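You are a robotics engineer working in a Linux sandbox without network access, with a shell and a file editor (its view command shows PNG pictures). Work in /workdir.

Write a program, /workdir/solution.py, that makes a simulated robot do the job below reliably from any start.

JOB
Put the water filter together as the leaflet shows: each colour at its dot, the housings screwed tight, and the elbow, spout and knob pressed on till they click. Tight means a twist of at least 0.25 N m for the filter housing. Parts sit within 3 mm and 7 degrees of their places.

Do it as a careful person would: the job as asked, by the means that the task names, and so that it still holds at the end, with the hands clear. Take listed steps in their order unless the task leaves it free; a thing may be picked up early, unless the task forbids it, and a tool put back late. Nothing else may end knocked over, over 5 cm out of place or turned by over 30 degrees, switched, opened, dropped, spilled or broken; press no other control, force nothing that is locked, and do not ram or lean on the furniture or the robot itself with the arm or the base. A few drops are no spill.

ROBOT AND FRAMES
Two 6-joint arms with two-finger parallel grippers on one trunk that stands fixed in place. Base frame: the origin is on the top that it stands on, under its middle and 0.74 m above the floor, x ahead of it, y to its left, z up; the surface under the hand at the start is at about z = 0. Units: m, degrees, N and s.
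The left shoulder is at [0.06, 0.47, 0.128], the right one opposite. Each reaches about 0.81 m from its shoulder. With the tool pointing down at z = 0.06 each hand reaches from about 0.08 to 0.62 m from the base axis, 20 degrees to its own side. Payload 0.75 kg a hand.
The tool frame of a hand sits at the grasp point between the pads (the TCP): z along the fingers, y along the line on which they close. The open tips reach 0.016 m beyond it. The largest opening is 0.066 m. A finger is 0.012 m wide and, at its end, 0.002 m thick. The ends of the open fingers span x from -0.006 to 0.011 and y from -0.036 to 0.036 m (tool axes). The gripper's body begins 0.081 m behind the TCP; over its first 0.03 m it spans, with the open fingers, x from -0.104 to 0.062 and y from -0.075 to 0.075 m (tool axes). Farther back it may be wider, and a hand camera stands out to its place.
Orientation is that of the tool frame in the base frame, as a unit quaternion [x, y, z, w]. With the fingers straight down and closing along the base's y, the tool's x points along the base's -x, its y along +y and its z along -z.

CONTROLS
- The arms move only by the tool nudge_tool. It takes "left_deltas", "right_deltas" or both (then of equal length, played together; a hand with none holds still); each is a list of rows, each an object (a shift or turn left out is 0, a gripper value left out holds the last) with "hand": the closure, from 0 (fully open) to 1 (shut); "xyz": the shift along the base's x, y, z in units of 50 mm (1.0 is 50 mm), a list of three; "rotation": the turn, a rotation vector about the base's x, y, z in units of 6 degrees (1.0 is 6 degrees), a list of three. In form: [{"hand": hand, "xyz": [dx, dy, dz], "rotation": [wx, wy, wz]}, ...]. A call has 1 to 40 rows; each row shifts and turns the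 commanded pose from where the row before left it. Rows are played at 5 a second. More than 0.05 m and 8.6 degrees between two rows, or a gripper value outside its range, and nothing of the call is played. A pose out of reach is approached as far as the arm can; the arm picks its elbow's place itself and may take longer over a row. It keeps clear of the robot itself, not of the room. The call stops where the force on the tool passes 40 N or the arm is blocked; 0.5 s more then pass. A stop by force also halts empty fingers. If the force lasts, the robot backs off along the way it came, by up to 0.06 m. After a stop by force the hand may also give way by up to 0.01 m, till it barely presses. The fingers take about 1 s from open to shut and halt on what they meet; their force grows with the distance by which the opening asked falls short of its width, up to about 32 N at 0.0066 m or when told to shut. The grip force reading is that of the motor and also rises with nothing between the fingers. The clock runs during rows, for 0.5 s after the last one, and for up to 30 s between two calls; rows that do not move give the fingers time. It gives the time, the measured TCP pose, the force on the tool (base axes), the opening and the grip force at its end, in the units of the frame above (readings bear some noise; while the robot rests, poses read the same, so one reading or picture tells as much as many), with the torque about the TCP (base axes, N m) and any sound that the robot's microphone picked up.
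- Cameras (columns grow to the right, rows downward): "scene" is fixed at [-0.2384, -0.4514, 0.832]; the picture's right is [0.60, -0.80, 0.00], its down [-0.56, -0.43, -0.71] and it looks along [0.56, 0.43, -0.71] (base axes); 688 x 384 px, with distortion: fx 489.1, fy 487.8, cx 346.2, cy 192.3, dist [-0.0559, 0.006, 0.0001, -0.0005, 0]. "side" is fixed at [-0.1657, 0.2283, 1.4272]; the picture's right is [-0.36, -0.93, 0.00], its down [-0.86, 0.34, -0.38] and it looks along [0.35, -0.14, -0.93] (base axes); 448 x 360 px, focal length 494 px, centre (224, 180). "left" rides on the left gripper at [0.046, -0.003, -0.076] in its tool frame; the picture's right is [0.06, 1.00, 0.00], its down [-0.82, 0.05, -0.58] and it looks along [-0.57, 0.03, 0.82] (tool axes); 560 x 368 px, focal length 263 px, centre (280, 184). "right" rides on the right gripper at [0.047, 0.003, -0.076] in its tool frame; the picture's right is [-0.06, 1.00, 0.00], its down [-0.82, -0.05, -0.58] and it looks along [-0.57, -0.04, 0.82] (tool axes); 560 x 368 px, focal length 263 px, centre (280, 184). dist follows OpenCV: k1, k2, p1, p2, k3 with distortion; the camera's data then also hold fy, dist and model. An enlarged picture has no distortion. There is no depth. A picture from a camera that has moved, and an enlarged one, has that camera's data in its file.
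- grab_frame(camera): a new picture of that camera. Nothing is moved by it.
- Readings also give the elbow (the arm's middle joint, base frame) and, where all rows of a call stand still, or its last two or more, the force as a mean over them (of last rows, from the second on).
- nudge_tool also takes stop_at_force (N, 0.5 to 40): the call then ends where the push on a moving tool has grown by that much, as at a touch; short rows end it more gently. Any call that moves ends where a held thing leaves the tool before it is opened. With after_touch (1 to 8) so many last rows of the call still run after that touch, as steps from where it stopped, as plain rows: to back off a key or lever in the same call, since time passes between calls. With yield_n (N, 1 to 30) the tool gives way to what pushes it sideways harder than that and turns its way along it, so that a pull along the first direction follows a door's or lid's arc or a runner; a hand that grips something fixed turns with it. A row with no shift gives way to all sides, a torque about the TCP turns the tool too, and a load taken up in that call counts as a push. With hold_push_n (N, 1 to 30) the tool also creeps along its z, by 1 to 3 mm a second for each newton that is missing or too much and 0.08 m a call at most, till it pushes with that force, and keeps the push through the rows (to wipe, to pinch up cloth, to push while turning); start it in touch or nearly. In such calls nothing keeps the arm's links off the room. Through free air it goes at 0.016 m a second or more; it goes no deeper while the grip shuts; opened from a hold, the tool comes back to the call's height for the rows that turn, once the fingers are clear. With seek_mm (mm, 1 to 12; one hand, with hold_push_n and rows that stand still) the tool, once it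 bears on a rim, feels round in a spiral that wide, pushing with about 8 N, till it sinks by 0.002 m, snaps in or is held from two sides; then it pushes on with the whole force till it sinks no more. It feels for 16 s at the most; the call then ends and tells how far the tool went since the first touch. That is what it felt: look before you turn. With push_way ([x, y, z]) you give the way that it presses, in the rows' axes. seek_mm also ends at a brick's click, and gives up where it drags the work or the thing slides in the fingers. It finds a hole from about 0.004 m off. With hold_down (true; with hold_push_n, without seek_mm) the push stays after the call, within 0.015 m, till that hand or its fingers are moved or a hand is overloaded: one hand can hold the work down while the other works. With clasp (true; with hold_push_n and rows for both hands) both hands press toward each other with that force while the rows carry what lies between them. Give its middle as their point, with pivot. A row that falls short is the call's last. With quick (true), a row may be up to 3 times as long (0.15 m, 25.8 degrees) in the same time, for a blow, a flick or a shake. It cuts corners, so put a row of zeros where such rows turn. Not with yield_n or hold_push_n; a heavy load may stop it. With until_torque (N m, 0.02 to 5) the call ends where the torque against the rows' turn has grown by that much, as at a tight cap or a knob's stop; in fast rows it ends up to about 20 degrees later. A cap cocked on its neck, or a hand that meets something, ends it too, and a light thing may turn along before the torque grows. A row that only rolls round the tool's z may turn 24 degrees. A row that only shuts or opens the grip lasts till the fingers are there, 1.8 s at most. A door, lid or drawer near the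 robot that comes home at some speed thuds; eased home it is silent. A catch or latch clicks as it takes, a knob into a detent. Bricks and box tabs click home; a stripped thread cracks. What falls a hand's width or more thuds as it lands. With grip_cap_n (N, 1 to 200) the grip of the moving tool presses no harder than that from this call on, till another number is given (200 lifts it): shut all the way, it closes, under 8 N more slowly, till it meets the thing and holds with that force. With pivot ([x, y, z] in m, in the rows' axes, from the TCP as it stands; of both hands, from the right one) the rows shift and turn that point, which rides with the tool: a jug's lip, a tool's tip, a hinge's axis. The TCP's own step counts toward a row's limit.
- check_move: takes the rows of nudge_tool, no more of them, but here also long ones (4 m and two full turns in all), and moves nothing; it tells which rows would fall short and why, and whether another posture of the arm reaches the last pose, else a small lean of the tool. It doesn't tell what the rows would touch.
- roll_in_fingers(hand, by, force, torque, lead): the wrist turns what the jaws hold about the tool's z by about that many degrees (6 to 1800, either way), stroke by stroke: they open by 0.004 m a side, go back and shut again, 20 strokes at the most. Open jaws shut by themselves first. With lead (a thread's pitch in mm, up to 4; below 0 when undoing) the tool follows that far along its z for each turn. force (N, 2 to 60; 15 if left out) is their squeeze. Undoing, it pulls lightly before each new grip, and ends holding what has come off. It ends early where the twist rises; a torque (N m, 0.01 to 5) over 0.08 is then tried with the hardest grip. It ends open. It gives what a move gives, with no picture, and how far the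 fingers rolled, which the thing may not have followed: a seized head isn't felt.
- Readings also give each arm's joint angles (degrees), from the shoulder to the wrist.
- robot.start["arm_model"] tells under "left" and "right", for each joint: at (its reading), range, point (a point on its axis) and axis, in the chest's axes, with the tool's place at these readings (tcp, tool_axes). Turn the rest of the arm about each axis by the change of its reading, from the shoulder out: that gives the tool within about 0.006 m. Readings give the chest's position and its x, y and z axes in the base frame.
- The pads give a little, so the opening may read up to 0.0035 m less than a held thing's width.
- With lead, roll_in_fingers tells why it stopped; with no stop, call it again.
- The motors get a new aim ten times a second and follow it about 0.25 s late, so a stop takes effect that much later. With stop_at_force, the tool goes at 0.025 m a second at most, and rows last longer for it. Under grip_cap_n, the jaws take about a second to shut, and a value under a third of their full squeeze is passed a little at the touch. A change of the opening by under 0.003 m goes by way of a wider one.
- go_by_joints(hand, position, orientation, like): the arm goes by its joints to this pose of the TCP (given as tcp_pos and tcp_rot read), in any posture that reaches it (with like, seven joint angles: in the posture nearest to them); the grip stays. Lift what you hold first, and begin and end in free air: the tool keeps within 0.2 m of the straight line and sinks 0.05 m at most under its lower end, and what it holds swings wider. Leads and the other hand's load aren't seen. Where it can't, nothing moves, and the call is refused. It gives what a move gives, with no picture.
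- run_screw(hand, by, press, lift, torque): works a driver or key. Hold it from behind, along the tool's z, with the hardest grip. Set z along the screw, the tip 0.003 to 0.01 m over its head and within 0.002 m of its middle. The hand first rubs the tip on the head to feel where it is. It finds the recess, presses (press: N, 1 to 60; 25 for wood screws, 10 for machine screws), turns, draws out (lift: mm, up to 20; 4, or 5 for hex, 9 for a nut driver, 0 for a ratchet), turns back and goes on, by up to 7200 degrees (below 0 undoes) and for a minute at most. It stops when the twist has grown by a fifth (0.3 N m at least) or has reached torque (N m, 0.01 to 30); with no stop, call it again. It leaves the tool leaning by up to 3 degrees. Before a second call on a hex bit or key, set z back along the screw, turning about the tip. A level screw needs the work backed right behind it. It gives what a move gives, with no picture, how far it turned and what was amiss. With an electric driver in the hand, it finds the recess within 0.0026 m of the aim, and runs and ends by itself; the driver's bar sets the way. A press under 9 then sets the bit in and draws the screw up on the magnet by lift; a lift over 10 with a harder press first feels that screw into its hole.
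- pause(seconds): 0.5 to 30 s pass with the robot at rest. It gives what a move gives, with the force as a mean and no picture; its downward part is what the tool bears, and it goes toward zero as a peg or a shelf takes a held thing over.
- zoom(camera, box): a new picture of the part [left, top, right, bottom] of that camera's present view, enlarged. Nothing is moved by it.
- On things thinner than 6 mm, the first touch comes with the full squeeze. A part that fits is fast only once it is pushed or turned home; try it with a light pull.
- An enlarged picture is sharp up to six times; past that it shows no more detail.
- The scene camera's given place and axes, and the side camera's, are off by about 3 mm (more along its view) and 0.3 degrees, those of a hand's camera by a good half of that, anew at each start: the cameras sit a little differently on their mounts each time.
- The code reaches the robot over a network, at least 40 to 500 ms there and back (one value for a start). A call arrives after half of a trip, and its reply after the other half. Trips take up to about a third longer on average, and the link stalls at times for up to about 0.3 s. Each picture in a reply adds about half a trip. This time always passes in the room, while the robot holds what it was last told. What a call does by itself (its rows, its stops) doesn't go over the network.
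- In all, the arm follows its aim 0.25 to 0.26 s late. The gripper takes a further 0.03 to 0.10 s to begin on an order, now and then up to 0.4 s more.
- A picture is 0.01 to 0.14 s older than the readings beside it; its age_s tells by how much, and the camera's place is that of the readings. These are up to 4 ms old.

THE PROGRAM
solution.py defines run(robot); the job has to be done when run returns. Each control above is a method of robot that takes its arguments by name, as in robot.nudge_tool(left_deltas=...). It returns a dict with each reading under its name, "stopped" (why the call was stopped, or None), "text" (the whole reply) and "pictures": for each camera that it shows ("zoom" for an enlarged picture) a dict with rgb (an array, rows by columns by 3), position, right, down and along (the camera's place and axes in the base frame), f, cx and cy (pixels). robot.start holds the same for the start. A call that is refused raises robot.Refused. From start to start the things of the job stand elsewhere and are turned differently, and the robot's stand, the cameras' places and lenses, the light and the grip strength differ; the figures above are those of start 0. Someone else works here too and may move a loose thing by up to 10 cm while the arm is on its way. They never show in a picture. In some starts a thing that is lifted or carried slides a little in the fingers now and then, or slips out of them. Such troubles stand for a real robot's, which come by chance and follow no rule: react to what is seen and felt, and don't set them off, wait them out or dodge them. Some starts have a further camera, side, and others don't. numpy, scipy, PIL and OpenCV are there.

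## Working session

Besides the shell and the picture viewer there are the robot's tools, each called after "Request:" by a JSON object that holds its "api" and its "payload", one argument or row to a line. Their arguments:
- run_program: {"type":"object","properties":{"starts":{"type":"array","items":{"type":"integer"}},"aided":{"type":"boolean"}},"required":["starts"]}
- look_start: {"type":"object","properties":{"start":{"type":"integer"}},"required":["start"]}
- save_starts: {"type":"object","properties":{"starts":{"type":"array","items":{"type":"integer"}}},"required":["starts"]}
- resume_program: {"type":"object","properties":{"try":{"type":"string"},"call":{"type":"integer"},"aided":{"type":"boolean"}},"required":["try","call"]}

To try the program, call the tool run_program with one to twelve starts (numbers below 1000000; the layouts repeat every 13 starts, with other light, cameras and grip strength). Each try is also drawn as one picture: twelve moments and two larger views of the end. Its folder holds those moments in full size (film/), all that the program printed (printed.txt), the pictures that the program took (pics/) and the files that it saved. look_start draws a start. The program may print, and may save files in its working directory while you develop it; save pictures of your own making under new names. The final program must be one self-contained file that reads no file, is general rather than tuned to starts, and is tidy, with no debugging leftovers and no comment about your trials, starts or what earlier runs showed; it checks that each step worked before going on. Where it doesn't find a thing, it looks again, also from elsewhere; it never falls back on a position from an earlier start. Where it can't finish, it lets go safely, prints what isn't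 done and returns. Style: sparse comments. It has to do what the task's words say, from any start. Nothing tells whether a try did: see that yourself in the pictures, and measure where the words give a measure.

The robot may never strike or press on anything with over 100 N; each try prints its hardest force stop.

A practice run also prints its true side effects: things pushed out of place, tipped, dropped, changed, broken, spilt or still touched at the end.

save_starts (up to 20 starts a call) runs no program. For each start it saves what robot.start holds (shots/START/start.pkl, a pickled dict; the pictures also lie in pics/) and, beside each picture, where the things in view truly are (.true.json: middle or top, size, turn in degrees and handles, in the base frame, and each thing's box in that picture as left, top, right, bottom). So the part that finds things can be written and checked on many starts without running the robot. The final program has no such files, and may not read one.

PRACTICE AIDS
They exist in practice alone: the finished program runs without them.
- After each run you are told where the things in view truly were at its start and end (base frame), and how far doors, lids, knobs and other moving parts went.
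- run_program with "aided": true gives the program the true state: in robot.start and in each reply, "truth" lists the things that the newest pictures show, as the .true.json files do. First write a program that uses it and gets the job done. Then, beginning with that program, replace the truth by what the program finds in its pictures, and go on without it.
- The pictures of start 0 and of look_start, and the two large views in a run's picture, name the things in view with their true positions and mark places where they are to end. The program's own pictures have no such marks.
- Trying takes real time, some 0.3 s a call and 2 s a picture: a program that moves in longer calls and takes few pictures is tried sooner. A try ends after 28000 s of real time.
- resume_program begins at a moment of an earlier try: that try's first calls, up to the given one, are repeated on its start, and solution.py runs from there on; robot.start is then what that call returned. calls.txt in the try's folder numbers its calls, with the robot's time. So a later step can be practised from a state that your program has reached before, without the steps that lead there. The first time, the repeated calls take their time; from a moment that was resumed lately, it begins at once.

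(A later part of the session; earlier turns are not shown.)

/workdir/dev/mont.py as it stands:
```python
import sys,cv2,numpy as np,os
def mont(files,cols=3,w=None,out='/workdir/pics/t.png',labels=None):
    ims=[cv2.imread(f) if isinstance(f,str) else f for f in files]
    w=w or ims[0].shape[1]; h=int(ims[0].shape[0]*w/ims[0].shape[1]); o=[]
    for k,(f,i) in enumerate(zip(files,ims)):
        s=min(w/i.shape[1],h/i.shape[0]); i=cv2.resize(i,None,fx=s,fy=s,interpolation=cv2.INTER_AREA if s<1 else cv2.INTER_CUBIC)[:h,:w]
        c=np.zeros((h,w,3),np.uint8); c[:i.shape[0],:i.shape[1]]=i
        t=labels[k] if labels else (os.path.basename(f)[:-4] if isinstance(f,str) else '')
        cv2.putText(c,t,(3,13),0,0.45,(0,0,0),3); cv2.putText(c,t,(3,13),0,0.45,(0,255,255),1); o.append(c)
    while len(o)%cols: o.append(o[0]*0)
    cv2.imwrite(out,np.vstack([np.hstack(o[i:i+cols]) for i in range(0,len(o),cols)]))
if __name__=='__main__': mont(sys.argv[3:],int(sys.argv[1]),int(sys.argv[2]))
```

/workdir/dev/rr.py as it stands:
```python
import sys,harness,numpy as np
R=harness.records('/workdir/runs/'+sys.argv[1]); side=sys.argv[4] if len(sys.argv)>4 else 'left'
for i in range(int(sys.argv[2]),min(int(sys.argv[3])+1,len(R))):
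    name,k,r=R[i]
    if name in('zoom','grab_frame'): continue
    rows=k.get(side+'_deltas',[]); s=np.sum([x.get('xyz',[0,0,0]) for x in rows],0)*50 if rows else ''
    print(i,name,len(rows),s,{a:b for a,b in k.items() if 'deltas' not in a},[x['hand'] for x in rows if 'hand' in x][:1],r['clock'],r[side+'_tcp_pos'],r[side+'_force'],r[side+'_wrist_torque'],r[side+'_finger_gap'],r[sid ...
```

```bash
cd /workdir; grep -vE ' (base|sight|low|grip|settled) ' runs/022_start1/out.txt | cut -c1-130
```

```text
186@0 PLAN washer [-85.,31.] left True 0.13 0.10 0.00
201@198[3] held washer 0.47 [-0.2,-0.1,0.] [0.1,0.6,-0.]
211@207 insert [-1.2,0.1,-4.] tilt 0.84 end [-0.5,-0.6,18.9] 0.77 [0.6,-1.1,1.2]
215@209[6] seated washer 0.39 [0.509,-0.415,-0.303] [0.1,-0.2,0.]
215@209 PLAN washer [0.,31.] left True 0.27 8.03 8.00
236@226[9] held washer 0.57 [-0.3,0.,0.] [0.432,-1.589,0.34]
244@234 insert [-0.4,-0.1,-0.3] tilt 0.66 end [-0.3,-0.,18.2] 0.84 [-3.3,3.7,0.1]
248@236[12] seated washer 0.40 [0.,-0.1,0.5] [-0.4,0.4,-0.]
248@236 PLAN washer [85.,31.] left True 1.12 29.19 29.00
269@258[15] held washer 0.72 [-2.8,0.,1.] [0.8,-0.5,5.1]
281@268 insert [0.4,0.9,3.5] tilt 0.51 end [0.4,-2.1,21.8] 1.46 [-5.4,7.4,7.7]
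285@270[18] seated washer 0.00 [0.,0.,0.] [0.,0.,0.]
checkpoint step1 285
285@270 PLAN sediment cartridge [-85.,31.] left True 0.05 0.77 0.00
298@284[21] held sediment cartridge 0.60 [-1.4,-0.1,0.5] [0.317,-0.12,0.024]
311@295 insert [0.1,-0.,-0.4] tilt 0.52 end [0.292,-0.589,0.093] 1.29 [-5.3,4.7,13.4]
315@298[24] seated sediment cartridge 0.76 [0.262,0.203,-1.003] [-0.1,-0.1,-1.6]
315@298 PLAN carbon cartridge [0.,31.] left True 0.24 15.41 15.00
330@313[27] held carbon cartridge 0.74 [-0.8,-0.2,0.8] [-0.2,-0.2,-0.1]
345@326 insert [0.1,-0.3,-2.7] tilt 0.76 end [1.5,-1.9,21.8] 0.95 [-0.6,0.5,1.1]
349@328[30] seated carbon cartridge 0.82 [0.366,-0.226,-1.043] [0.243,-0.403,-0.573]
349@328 PLAN mineral cartridge [85.,31.] left True 0.96 29.19 29.00
364@343[33] held mineral cartridge 0.45 [-1.1,-0.4,0.3] [0.981,0.578,-0.581]
377@354 insert [1.2,-0.4,2.5] tilt 1.23 end [-0.5,-0.7,17.3] 1.26 [0.4,0.8,11.2]
381@357[36] seated mineral cartridge 0.00 [-0.,0.2,-0.2] [0.491,0.086,-0.]
checkpoint step2 381
381@357 PLAN cap [-85.,31.] left True 0.58 22.04 22.00
402@379[39] held cap 0.31 [-0.3,0.,-0.1] [-0.2,0.3,0.]
415@390 insert [-1.6,0.7,-2.6] tilt 0.35 end [2.7,-1.5,-2.5] 1.12 [-3.7,3.4,12.4]
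419@393[42] seated cap 0.33 [-0.3,0.7,-0.8] [-0.2,-0.2,5.4]
419@393 PLAN cap [0.,31.] right True 0.52 3.08 22.00
435@410 TROUBLE the right arm was stopped: stopped in row 12 (right hand): the held thing left the tool; the commanded pose is now
443@417 found cap 0.56 [434.9,-335.8,12.1] 0.10
443@417 PLAN cap [0.,31.] right True 0.64 21.87 22.00
459@432 TROUBLE the cap is not in the fingers
468@444 found cap 0.58 [345.4,-470.9,0.] 0.40
468@444 PLAN cap [0.,31.] right True 0.64 21.97 22.00
484@459 TROUBLE the cap is not in the fingers
493@470 found cap 0.62 [345.3,-471.,0.1] 0.27
493@470 PLAN cap [0.,31.] right True 0.64 21.89 22.00
509@484 TROUBLE the cap is not in the fingers
518@496 found cap 0.64 [345.3,-470.8,0.1] 0.35
518@496 PLAN cap [0.,31.] right True 0.64 21.86 22.00
534@511 TROUBLE the cap is not in the fingers
543@522 found cap 0.60 [345.4,-470.8,0.1] 0.28
543@522 PLAN cap [0.,31.] right True 0.64 21.92 22.00
559@537 TROUBLE the cap is not in the fingers
568@548 found cap 0.61 [345.3,-470.9,0.] 0.30
568@548 PLAN cap [0.,31.] right True 0.64 21.89 22.00
584@564 TROUBLE the cap is not in the fingers
593@575 found cap 0.63 [345.3,-470.9,0.] 0.32
593@575 PLAN cap [0.,31.] right True 0.64 21.91 22.00
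609@590 TROUBLE the cap is not in the fingers
618@601 found cap 0.62 [345.3,-470.9,0.1] 0.34
618@601 PLAN cap [85.,31.] right True 0.17 8.29 8.00
634@615 TROUBLE the cap is not in the fingers
643@625 found cap 0.61 [345.3,-470.9,0.1] 0.26
643@625 PLAN cap [85.,31.] right True 0.16 8.19 8.00
659@639 TROUBLE the cap is not in the fingers
668@648 found cap 0.53 [345.5,-470.7,0.1] 0.30
668@648 PLAN cap [85.,31.] right True 0.17 8.29 8.00
684@662 TROUBLE the cap is not in the fingers
693@671 found cap 0.61 [345.4,-470.8,0.1] 0.28
693@671 PLAN cap [85.,31.] right True 0.16 8.23 8.00
709@685 TROUBLE the cap is not in the fingers
718@695 found cap 0.58 [345.4,-470.9,0.1] 0.37
718@695 PLAN cap [85.,31.] right True 0.17 8.34 8.00
734@709 TROUBLE the cap is not in the fingers
743@718 found cap 0.61 [345.3,-470.7,0.1] 0.29
743@718 PLAN cap [85.,31.] right True 0.17 8.20 8.00
759@732 TROUBLE the cap is not in the fingers
768@742 found cap 0.57 [345.4,-470.8,0.] 0.37
768@742 PLAN cap [85.,31.] right True 0.17 8.34 8.00
784@756 TROUBLE the cap is not in the fingers
793@765 found cap 0.54 [345.6,-470.8,0.1] 0.28
793@765 PLAN cap [85.,31.] right True 0.17 8.26 8.00
809@779 TROUBLE the cap is not in the fingers
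818@788 found cap 0.63 [345.3,-470.7,0.1] 0.25
checkpoint step3 818
```

```bash
cd /workdir; o=runs/022_start1/out.txt; awk -F@ '($1>=269&&$1<=281)||($1>=336&&$1<=345)||($1>=364&&$1<=377)||($1>=408&&$1<=415)||($1>=443&&$1<=459)' $o | grep -v ' base ' | cut -c1-125; cd dev; python3 rr.py 022_start1 268 273 right | cut -c1-170; cd ../runs/022_start1/fits; python3 /workdir/dev/mont.py 4 420 015_held.jpg 018_seated.jpg 033_held.jpg 035_base.jpg 039_held.jpg 042_seated.jpg 046_sight.jpg ../film/$(ls ../film | tail -1)
```

```text
269@258[15] held washer 0.72 [-2.8,0.,1.] [0.8,-0.5,5.1]
276@264 settled 6 [0.4,0.9,3.5]
277@265   low [-0.1,-1.2,2.8] [-5.9,10.4,5.5]
278@266   low [0.2,-1.8,1.7] [-2.,5.3,7.7]
279@266   low [0.4,-2.,1.8] [-4.4,6.9,5.4]
280@267   low [0.4,-2.1,1.8] [-4.9,6.6,5.6]
281@268   low [0.4,-2.1,1.8] [-5.4,7.4,7.7]
281@268 insert [0.4,0.9,3.5] tilt 0.51 end [0.4,-2.1,21.8] 1.46 [-5.4,7.4,7.7]
337@319 settled 7 [0.1,-0.3,-2.7]
338@320   low [0.,0.4,8.7] [-3.3,3.5,-1.7]
339@321   low [0.,0.4,8.6] [-2.5,3.1,-2.]
340@322   low [2.4,-2.,8.9] [1.4,-0.7,0.5]
341@322   low [-0.2,1.6,8.] [-2.,2.3,-0.2]
342@323   low [0.9,-1.,8.3] [0.8,-0.4,0.8]
343@324   low [1.5,-1.9,24.2] [0.9,-1.9,1.3]
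344@325   low [1.6,-1.9,24.] [0.2,-0.4,0.5]
345@326   low [1.5,-1.9,23.8] [-0.6,0.5,1.1]
345@326 insert [0.1,-0.3,-2.7] tilt 0.76 end [1.5,-1.9,21.8] 0.95 [-0.6,0.5,1.1]
364@343[33] held mineral cartridge 0.45 [-1.1,-0.4,0.3] [0.981,0.578,-0.581]
370@349 settled 6 [1.2,-0.4,2.5]
371@349   low [-0.9,-0.2,3.5] [2.2,-1.9,12.5]
372@350   low [-0.8,-0.3,3.5] [1.,-1.5,10.3]
373@351   low [-0.8,-0.3,3.4] [-0.1,-0.9,10.6]
374@352   low [-0.8,-0.3,3.4] [1.5,-0.1,10.]
375@352   low [-0.6,-0.6,19.4] [0.7,0.3,11.4]
376@353   low [-0.5,-0.7,19.4] [-0.6,-0.3,11.4]
377@354   low [-0.5,-0.7,19.3] [0.4,0.8,11.2]
377@354 insert [1.2,-0.4,2.5] tilt 1.23 end [-0.5,-0.7,17.3] 1.26 [0.4,0.8,11.2]
408@384 settled 6 [-1.6,0.7,-2.6]
409@385   low [-0.7,-0.6,5.7] [1.,-0.4,1.2]
410@386   low [0.2,0.4,1.7] [-0.5,-0.3,0.9]
411@387   low [-0.1,0.9,-2.1] [-2.5,1.2,0.]
412@388   low [0.7,0.,10.2] [-0.9,0.7,1.1]
413@388   low [1.5,-0.4,9.6] [-0.6,0.8,4.5]
414@389   low [1.7,-0.6,9.5] [-3.9,3.7,9.6]
415@390   low [2.7,-1.5,9.5] [-3.7,3.4,12.4]
415@390 insert [-1.6,0.7,-2.6] tilt 0.35 end [2.7,-1.5,-2.5] 1.12 [-3.7,3.4,12.4]
443@417 found cap 0.56 [434.9,-335.8,12.1] 0.10
443@417 PLAN cap [0.,31.] right True 0.64 21.87 22.00
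447@422[45] sight cap 0.54 [-0.3,1.1,0.5] z 0.64 tilt 0.36
450@423[46] sight cap 0.53 [-0.2,-0.3,-0.] z 0.61 tilt 0.50
458@431 grip [11.3,-2.8,-13.4] [-10.9,2.,13.2] [-10.9,2.3,13.2] gap 0.00
459@432 TROUBLE the cap is not in the fingers
268 nudge_tool 1 [ 0.078 -0.079  0.247] {} [] 427.4 [0.3278, -0.4722, 0.0286] [1.0, -1.2, 1.4] [-0.05, -0.02, -0.05] 0.058 0.1 None {}
269 nudge_tool 1 [ 0.254 -0.665  0.075] {} [] 428.2 [0.3278, -0.472, 0.0286] [0.7, -0.2, 0.4] [0.0, 0.05, -0.03] 0.058 0.1 None {}
270 nudge_tool 1 [-0.165  0.05   0.186] {} [] 429.0 [0.3277, -0.4719, 0.0285] [1.3, -0.2, 0.4] [-0.01, 0.05, 0.02] 0.058 0.1 None {}
271 nudge_tool 1 [-0.744 -0.016 -0.316] {} [] 429.7 [0.3268, -0.4722, 0.0278] [0.5, 0.2, 1.0] [0.0, 0.01, -0.05] 0.058 0.0 None {}
272 nudge_tool 1 [0 0 0] {} [1.0] 431.3 [0.3268, -0.4719, 0.0278] [0.9, -1.9, 0.7] [-0.03, 0.05, -0.01] 0.0 16.3 None {}
273 nudge_tool 3 [ 2.733  0.476 38.986] {} [] 432.5 [0.3241, -0.4678, 0.0602] [0.6, -0.1, -1.7] [-0.03, -0.03, 0.01] 0.0 16.0 None {}
```

View /workdir/pics/t.png

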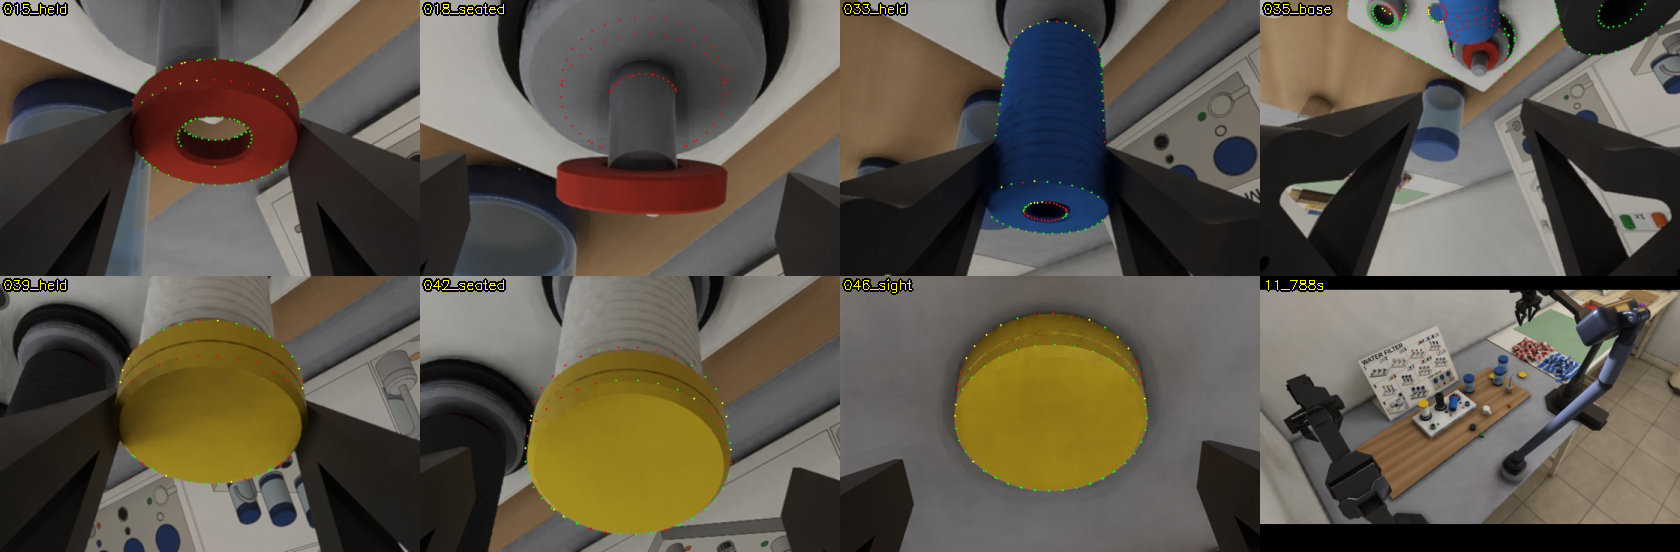

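```bash
cd /workdir; wc -l dev/src/*.py; cat dev/src/a_geom.py dev/src/b_shapes.py dev/src/c_kin.py
```

```text
  102 dev/src/a_geom.py
  200 dev/src/b_shapes.py
  131 dev/src/c_kin.py
  264 dev/src/d_view.py
  213 dev/src/e_arm.py
  156 dev/src/f_rig.py
   61 dev/src/g_find.py
  154 dev/src/g_parts.py
  109 dev/src/h_survey.py
  166 dev/src/i_plan.py
  191 dev/src/j_work.py
 1747 total
"""Assembles the water filter: finds each part, fits a model to its edges, and sets it in its place."""
import itertools

import cv2
import numpy as np
from scipy.spatial.transform import Rotation

cv2.setNumThreads(1)

MM = 1e-3
DEG = np.pi / 180
UP = np.array([0.0, 0.0, 1.0])
norm = np.linalg.norm


class Trouble(Exception):
    """A step did not go as it should."""


# ---------------------------------------------------------------- geometry

def pose(R=None, p=(0, 0, 0)):
    T = np.eye(4)
    T[:3, 3] = p
    if R is not None:
        T[:3, :3] = R
    return T


def inv(T):
    return pose(T[:3, :3].T, -T[:3, :3].T @ T[:3, 3])


def apply(T, points):
    return np.asarray(points) @ T[:3, :3].T + T[:3, 3]


def moved(T, shift):
    return pose(T[:3, :3], T[:3, 3] + shift)


def rot(vector):
    return cv2.Rodrigues(np.asarray(vector, float))[0]


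def rot_y(angle):
    c, s = np.cos(angle), np.sin(angle)
    return np.array([[c, 0, s], [0, 1, 0], [-s, 0, c]])


def rot_z(angle):
    c, s = np.cos(angle), np.sin(angle)
    return np.array([[c, -s, 0], [s, c, 0], [0, 0, 1]])


def rot_vector(R):
    return Rotation.from_matrix(R).as_rotvec()


def exp_pose(x):
    return pose(rot(x[3:]), x[:3])


def log_pose(T):
    return np.r_[T[:3, 3], rot_vector(T[:3, :3])]


def unit(v):
    return v / (norm(v, axis=-1, keepdims=True) + 1e-12)


def angle_between(a, b):
    return np.arccos(np.clip(unit(a) @ unit(b), -1, 1))


def heading(v):
    return np.arctan2(v[1], v[0])


def wrap(angle):
    return (angle + np.pi) % (2 * np.pi) - np.pi


def tipped(azimuth, tilt):
    """Rotation that leans z, and with it x, by tilt toward the azimuth."""
    return rot_z(azimuth) @ rot_y(tilt)


def downward(azimuth, pitch):
    """Tool orientation: fingers down, leaning by pitch toward the azimuth of the tool's -x."""
    return rot_z(azimuth) @ rot_y(np.pi - pitch)


def circle(count):
    a = np.linspace(0, 2 * np.pi, count, endpoint=False)
    return np.c_[np.cos(a), np.sin(a), 0 * a]


def along(a, b, count):
    return a + np.outer((np.arange(count) + 0.5) / count, np.subtract(b, a))


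# ---------------------------------------------------------------- models

ANY = (np.nan,) * 3
TABLE, WOOD, PLATE, GREY = (120, 120, 122), (128, 99, 70), (184, 181, 174), (112, 112, 113)
BLACK, WHITE, BLUE, NAVY, RED = (36, 35, 34), (200, 195, 184), (42, 84, 150), (52, 74, 118), (142, 42, 32)
YELLOW, GREEN, ORANGE, BRASS = (182, 151, 37), (55, 133, 56), (183, 94, 31), (150, 112, 36)


class Shape:
    """Upright cones (x, y, z0, z1, r0, r1, bore, colour), a box and a bent tube; given in mm.
    A fit that scores under least is not this shape."""

    def __init__(self, cones=(), box=None, tube=None, colour=ANY, least=0.45):
        self.given = list(cones), box, list(tube or ())
        self.colour, self.least = np.array(colour, float), least
        self.cones = np.array([c[:7] for c in cones], float).reshape(-1, 7) * MM
        self.tints = np.array([c[7] if len(c) > 7 else colour for c in cones], float).reshape(-1, 3)
        self.box = None if box is None else np.array(box) * MM
        self.tube = np.zeros((0, 4)) if tube is None else np.array(tube) * MM
        hull = [[x, y, z] + r * circle(16) for x, y, z0, z1, r0, r1, _ in self.cones for z, r in ((z0, r0), (z1, r1))]
        hull += [self.tube[:, :3] + np.outer(self.tube[:, 3], d) for d in np.r_[np.eye(3), -np.eye(3)]]
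        if box is not None:
            hull.append(np.array(list(itertools.product((-1, 1), (-1, 1), (0, 1)))) * self.box)
        self.hull = np.vstack(hull)
        self.height = self.cones[:, 3].max() if box is None else self.box[2]
        self.radius = self.cones[:, 4:6].max() if box is None else norm(self.box[:2])
        self.middle = np.array([0, 0, self.height / 2])
        self.reach = norm(self.hull - self.middle, axis=1).max()

    def joined(self, part, T):
        """This shape with an upright part at T; what the part encloses is left out."""
        cones, box, tube = self.given
        x, y, z = T[:3, 3] / MM
        cones = [c for c in cones if np.hypot(c[0] - x, c[1] - y) > 1 or c[2] < z - 0.1 or c[3] > z + part.height / MM
                 or c[4] < part.cones[0, 6] / MM or c[4] > part.radius / MM]
        cones += [(x, y, z + c[2], z + c[3], *c[4:7], tint) for c, tint in zip(part.given[0], part.tints)]
        return Shape(cones, box, tube + (placed(T, part.tube) / MM).tolist() or None, self.colour)

    def cast(self, origin, rays, up):
        """Depth and shaded colour of the first surface along each ray."""
        depth, colour = np.full(len(rays), np.inf), np.zeros((len(rays), 3))
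        rows = np.arange(len(rays))

        def take(t, rise, tints):
            i = t.argmin(1)
            near = t[rows, i] < depth
            depth[near] = t[rows, i][near]
            colour[near] = (tints[i] * (0.64 + 0.36 * rise[rows, i])[:, None])[near]

        with np.errstate(all='ignore'):
            if len(self.cones):
                x, y, z0, z1, r0, r1, bore = self.cones.T
                ox, oy, (dx, dy, dz) = origin[0] - x, origin[1] - y, rays.T[:, :, None]
                flat, cross, off = dx * dx + dy * dy, ox * dx + oy * dy, ox * ox + oy * oy
                slope = (r1 - r0) / (z1 - z0)
                r = r0 + slope * (origin[2] - z0)
                a, b = flat - (slope * dz) ** 2, cross - r * slope * dz
                t = (-b - np.sqrt(b * b - a * (off - r * r))) / a
                z = origin[2] + t * dz
                rise = ((ox + t * dx) * up[0] + (oy + t * dy) * up[1]) / r0 - slope * up[2]
                take(np.where((z > z0) & (z < z1) & (t > 0), t, np.inf), rise / np.hypot(1, slope), self.tints)
                above = origin[2] > z1
                t = (np.where(above, z1, z0) - origin[2]) / dz
                spot = np.hypot(ox + t * dx, oy + t * dy)
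                hit = (spot < np.where(above, r1, r0)) & (t > 0)
                inner = (-cross + np.sqrt(cross * cross - flat * (off - bore * bore))) / flat
                z = origin[2] + inner * dz
                t = np.where(spot < bore, np.where((z > z0) & (z < z1), inner, np.inf), t)
                take(np.where(hit, t, np.inf), np.where(spot < bore, -0.8, np.where(above, up[2], -up[2])), self.tints)
            if len(self.tube):
                centres, r = self.tube[:, :3] - origin, self.tube[:, 3]
                a, b = (rays * rays).sum(1)[:, None], rays @ centres.T
                t = (b - np.sqrt(b * b - a * ((centres * centres).sum(1) - r * r))) / a
                take(np.where(t > 0, t, np.inf), 0 * b + 0.2, np.tile(self.colour if self.box is None else ANY, (len(r), 1)))
            if self.box is not None:
                low, high = (self.box * [-1, -1, 0] - origin) / rays, (self.box - origin) / rays
                enter = np.minimum(low, high)
                t = enter.max(1)
                t = np.where((t > 0) & (t < np.maximum(low, high).min(1)), t, np.inf)
                take(t[:, None], 1.0 * (enter.argmax(1) == 2)[:, None], self.colour[None])
        return depth, colour

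    def outline(self, origin):
        """Points and tangents of all lines that may show as edges from the origin."""
        points, tangents, rims = [], [], set()

        def line(a, b, count):
            points.append(along(a, b, count))
            tangents.append(np.tile(unit(b - a), (count, 1)))

        ring = circle(24 if self.box is not None else 36)
        for x, y, z0, z1, r0, r1, bore in self.cones:
            rims |= {(x, y, z1, r1), (x, y, z1, bore)}
            if z1 - z0 > 0.5 * MM:
                rims |= {(x, y, z0, r0), (x, y, z0, bore)}
            if z1 - z0 > 3 * MM:
                to = origin - [x, y, z0]
                spread = np.arccos(np.clip((r0 + (r1 - r0) * to[2] / (z1 - z0)) / norm(to[:2]), -1, 1))
                for a in (heading(to) + spread, heading(to) - spread):
                    out = rot_z(a)[:, 0]
                    line([x, y, z0] + r0 * out, [x, y, z1] + r1 * out, int(np.clip((z1 - z0) / r0 * 5, 1, 14)))
        for x, y, z, r in sorted(rims):
            if r > 0:
                points.append([x, y, z] + r * ring)
                tangents.append(ring[:, [1, 0, 2]] * [-1, 1, 0])
        if len(self.tube):
            way = unit(np.gradient(self.tube[:, :3], axis=0))
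            out = unit(np.cross(way, self.tube[:, :3] - origin)) * self.tube[:, 3:]
            points += [self.tube[:, :3] + out, self.tube[:, :3] - out]
            tangents += [way, way]
        if self.box is not None:
            corners = self.box * [[1, 1, 1], [-1, 1, 1], [-1, -1, 1], [1, -1, 1]]
            for a, b in zip(corners, np.roll(corners, 1, 0)):
                for drop in (0, self.box[2]) if not len(self.cones) else (0,):
                    line(a + 0.04 * (b - a) - drop * UP, b + 0.04 * (a - b) - drop * UP, int(20 * norm(b - a) / self.box[:2].sum()))
        return np.vstack(points), np.vstack(tangents)


BOSSES = [np.array([x, 31.0, 27.0]) * MM for x in (-85, 0, 85)]
DOTS = [(GREEN, -72, -42, 5.6), (ORANGE, 72, -42, 5.6), (BLUE, 85, -10, 6.8), ((45, 45, 45), 0, -10, 6.8)]


def base_shape():
    cones = [(x, y, 27, 27.2, r, r, 0, colour) for colour, x, y, r in DOTS] + [(0, -42, 27, 39.7, 4.7, 4.7, 0, BRASS)]
    for x in (-85, 0, 85):
        cones += [(x, 31, 27, 38, 22.5, 22.5, 0, GREY), (x, 31, 38, 39.5, 22.5, 21, 0, GREY),
                  (x, 31, 39.5, 60.8, 5.85, 5.85, 0, GREY), (x, 31, 60.8, 62, 5.85, 4.65, 0, GREY)]
    cones += [(x, -42, 27, 42.2, 11.7, 11.3, 7.4, GREY) for x in (-100, 100)]
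    return Shape(cones, box=(134.1, 69.2, 27), colour=PLATE)


def drum(radius, z0, z1, bore=0, low=0, high=0):
    """A cylinder whose lower and upper edges may be chamfered, as are then those of its bore."""
    profile = [(z0, radius - low), (z0 + low, radius), (z1 - high, radius), (z1, radius - high)]
    return [(0, 0, a, b, ra, rb, bore and bore + abs(ra - rb)) for (a, ra), (b, rb) in zip(profile, profile[1:]) if b > a]


def spout_neck():
    arc = [(24 - 24 * np.cos(a), 0, 87 + 24 * np.sin(a), 4) for a in np.linspace(0, np.pi, 24)]
    return [(0, 0, z, 4) for z in np.linspace(41, 84, 15)] + arc + [(48, 0, z, 4) for z in (84, 81, 78)]


BASE = base_shape()
BOARD = Shape(box=(150, 400, 12), colour=WOOD)
LEAFLET = Shape(box=(148.5, 209, 2), colour=(200, 197, 190))
SHAPES = {
    'seal': Shape(drum(27.5, 0, 5, 23.1, 0.9, 0.9), colour=BLACK, least=0.32),
    'washer': Shape(drum(15, 0, 6, 6.4, 1, 1), colour=RED, least=0.28),
    'sediment cartridge': Shape(drum(18, 0, 61.8, 6.5), colour=WHITE),
    'carbon cartridge': Shape(drum(18, 0, 61.8, 6.5), colour=BLACK),
    'mineral cartridge': Shape(drum(18, 0, 61.8, 6.5), colour=BLUE, least=0.33),
    'cap': Shape(drum(21.9, 0, 12, 0, 0.8, 0.8), colour=YELLOW, least=0.33),
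    'housing': Shape(drum(27, 0, 11.7) + [(0, 0, 11.7, 70.5, 27, 27, 0, ANY)] + drum(27, 70.5, 89, high=2), colour=NAVY),
    'flow limiter': Shape(drum(7, 0, 17.8, 2.5), colour=GREEN, least=0.28),
    'check valve': Shape(drum(7, 0, 17.8, 2.5), colour=ORANGE, least=0.28),
    'elbow': Shape(drum(16.5, 0, 38, high=3), tube=[(x, 0, 32, 5) for x in np.linspace(18, 35, 8)], colour=WHITE),
    'spout': Shape(drum(16.5, 0, 38, high=3), tube=spout_neck(), least=0.52),
    'knob': Shape(drum(14, 0, 20, high=2), colour=BLACK),
}


class Thing:
    def __init__(self, kind, T):
        self.kind, self.T = kind, T
        self.shape = {'base': BASE, 'board': BOARD, 'leaflet': LEAFLET}.get(kind) or SHAPES[kind]
        self.score = 0.0

    def at(self, T):
        twin = Thing(self.kind, T)
        twin.shape = self.shape
        return twin

    @property
    def centre(self):
        return apply(self.T, self.shape.middle)

    @property
    def axis(self):
        return self.T[:3, 2]

    def cast(self, origin, rays):
        return self.shape.cast(apply(inv(self.T), origin), rays @ self.T[:3, :3], self.T[2, :3])


def cast(things, origin, rays):
    """Depth, colour and the index of the thing that each ray meets first (-1: none)."""
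    depth, colour, which = np.full(len(rays), np.inf), np.full((len(rays), 3), np.nan), np.full(len(rays), -1)
    ways = unit(rays)
    for i, thing in enumerate(things):
        to = thing.centre - origin
        near = np.flatnonzero(to @ to - np.maximum(ways @ to, 0) ** 2 < thing.shape.reach ** 2)
        if len(near):
            t, c = thing.cast(origin, rays[near])
            first = t < depth[near]
            depth[near[first]], colour[near[first]], which[near[first]] = t[first], c[first], i
    table = (which < 0) & (rays[:, 2] < -1e-3)
    depth[table], colour[table] = -origin[2] / rays[table, 2], TABLE
    return depth, colour, which


# ---------------------------------------------------------------- the arms' geometry

SIDES = ('left', 'right')
SHOULDER = {'left': np.array([0.06, 0.47, 0.128]), 'right': np.array([0.06, -0.47, 0.128])}
UPPER, FORE, HAND = np.array([0.06, 0, 0.3]), 0.3, 0.1997
JOINT_LOW = np.array([-170, -100, 22, -170, 14, -170]) * DEG
JOINT_HIGH = np.array([170, 66, 168, 170, 122, 170]) * DEG
OPEN = 0.066
TIP = np.array([0.0025, 0, 0.016])


def chain(side, q):
    """Poses of the upper arm, the forearm and the tool."""
    upper = pose(rot_z(q[0]) @ rot_y(q[1]), SHOULDER[side])
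    fore = pose(upper[:3, :3] @ rot_y(q[2]) @ rot_z(q[3]), apply(upper, UPPER))
    R = fore[:3, :3] @ rot_y(q[4]) @ rot_z(q[5])
    return upper, fore, pose(R, apply(fore, UP * FORE) + R[:, 2] * HAND)


def joint_axes(links):
    upper, fore, tool = links
    wrist = apply(fore, UP * FORE)
    return (np.array([upper[:3, 3]] * 2 + [fore[:3, 3]] * 2 + [wrist] * 2),
            np.array([UP, upper[:3, 1], upper[:3, 1], fore[:3, 2], fore[:3, 1], tool[:3, 2]]))


def joints_for(side, T):
    w = T[:3, 3] - T[:3, 2] * HAND - SHOULDER[side]
    d, length, crook = norm(w), norm(UPPER), np.arctan2(UPPER[0], UPPER[2])
    a = np.arccos(np.clip((length ** 2 + d * d - FORE ** 2) / (2 * length * d), -1, 1))
    b = np.arccos(np.clip((d * d - length ** 2 - FORE ** 2) / (2 * FORE * length), -1, 1))
    q = [heading(w), np.arctan2(norm(w[:2]), w[2]) - a - crook, b + crook]
    M = (rot_z(q[0]) @ rot_y(q[1] + q[2])).T @ T[:3, :3]
    return np.array(q + [heading(M[:, 2]), np.arccos(np.clip(M[2, 2], -1, 1)), np.arctan2(M[2, 1], -M[2, 0])])


def gravity_torque(side, q):
    links = chain(side, q)
    points, axes = joint_axes(links)
    torque = np.zeros(6)
    for mass, link, spot, n in zip((0.8, 0.9, 0.9), links, (UPPER / 2, UP * FORE / 2, (-0.012, 0, -0.11)), (2, 4, 6)):
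        lever = apply(link, spot) - points[:n]
        torque[:n] += 9.8 * mass * (axes[:n, 1] * lever[:, 0] - axes[:n, 0] * lever[:, 1])
    return torque


def mirrored(rows):
    return np.array([(x, s * y, z, r) for x, y, z, r in rows for s in ((1, -1) if y else (1,))], float) * MM


# Spheres (x, y, z, r) that cover the links; the fingers' y counts outward from their pads.
UPPER_BALLS = mirrored([(0, 22, z, 34) for z in (120, 180, 240, 295)] + [(60, 22, 300, 36)])
FORE_BALLS = mirrored([(0, 0, z, 46) for z in (50, 110, 170, 230, 295)])
HAND_BALLS = mirrored([(0, 0, z, 42) for z in (-190, -160, -130)] + [(x, y, -97, 17) for x in (-16, 14) for y in (0, 30, 60)]
                      + [(x, 12, z, 17) for x, z in ((-55, -118), (-86, -98), (-86, -122))] + [(48, 0, -82, 16), (32, 0, -98, 14)])
FINGER_BALLS = mirrored([(x, 1.2, 14.8, 1.2) for x in (-1.6, 2.5, 6.6)] + [(x, 2.6, 7, 2.2) for x in (-3.2, 2.5, 7.8)]
                        + [(x, 4.4, -3, 3) for x in (-6, 2, 10)] + [(x, 6.8, -15, 4) for x in (-9, 2, 12)]
                        + [(x, 9.5, -28, 5.5) for x in (-12, 13)] + [(x, 13, -43, 9) for x in (-14, 0, 16)]
                        + [(x, 17, -63, 14) for x in (-11, 13)])
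FINGER_HULLS = [np.array(h) * MM for h in (
    [(8, -0.6, 17), (-3, -0.6, 17), (8, 2.5, 17), (-24, 4, -45), (24, 4, -45), (25, 18, -45), (-24, 18, -45)],
    [(x, y, z) for x, z in ((23, -32), (29, -41), (-5, -45), (20, -60), (-24, -70)) for y in (2, 34)])]


def finger_balls(gap):
    return FINGER_BALLS + np.outer(np.sign(FINGER_BALLS[:, 1]), [0, gap / 2, 0, 0])


def placed(T, balls):
    return np.c_[apply(T, balls[:, :3]), balls[:, 3]]


def arm_balls(side, q, gap):
    upper, fore, tool = chain(side, q)
    return np.vstack([placed(upper, UPPER_BALLS), placed(fore, FORE_BALLS), placed(tool, HAND_BALLS),
                      placed(tool, finger_balls(gap))])


class Calibration:
    """Kalman filter for what the readings miss: joint offsets, sag, camera mounts; and the base's place."""

    def __init__(self):
        names = ('left', 'right', 'scene', 'side')
        self.camera = {name: slice(6 * i, 6 * i + 6) for i, name in enumerate(names)}
        self.offset = {'left': slice(24, 30), 'right': slice(30, 36)}
        self.sag = {'left': slice(36, 40), 'right': slice(40, 44)}
        self.base = slice(44, 47)
        self.x = np.zeros(47)
        self.x[36:44] = np.tile([-0.02, -0.14, -0.2, -0.27], 2) * DEG
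        self.P = np.diag(np.r_[np.tile([1.5 * MM] * 3 + [0.25 * DEG] * 3, 2),
                               np.tile([2.5 * MM] * 2 + [5 * MM] + [0.3 * DEG] * 3, 2),
                               np.full(12, 2.5 * DEG), np.tile([0.03, 0.08, 0.15, 0.2], 2) * DEG, 1, 1, 1] ** 2)

    def bend(self, side, q, x=None):
        x = self.x if x is None else x
        return x[self.offset[side]] + np.r_[0, x[self.sag[side]], 0] * gravity_torque(side, q)

    def tool(self, side, q, x=None):
        return chain(side, q + self.bend(side, q, x))[2]

    def base_pose(self, x=None):
        bx, by, yaw = (self.x if x is None else x)[self.base]
        return pose(rot_z(yaw), (bx, by, BOARD.height))

    def free_base(self, T, spread):
        self.x[self.base] = T[0, 3], T[1, 3], heading(T[:3, 0])
        self.P[self.base, :] = self.P[:, self.base] = 0
        self.P[self.base, self.base] = np.diag([spread, spread, spread / 0.1]) ** 2

    def update(self, error, noise, states, gate=np.inf):
        """Drives error(x) to zero; returns False, and changes nothing, if it is too unlikely."""
        states = np.r_[tuple(states)]
        x = self.x
        for _ in range(3):
            e = error(x)
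            J = np.zeros((len(e), len(x)))
            for i in states:
                J[:, i] = (error(x + 1e-5 * (np.arange(len(x)) == i)) - e) / 1e-5
            S = J @ self.P @ J.T + noise
            K = self.P @ J.T @ np.linalg.inv(S)
            innovation = e + J @ (self.x - x)
            x, last = self.x - K @ innovation, x
            if norm(x - last) < 2e-3:
                break
        self.surprise = innovation @ np.linalg.solve(S, innovation)
        if self.surprise > gate:
            return False
        self.x, self.P = x, self.P - K @ S @ K.T
        return True
```

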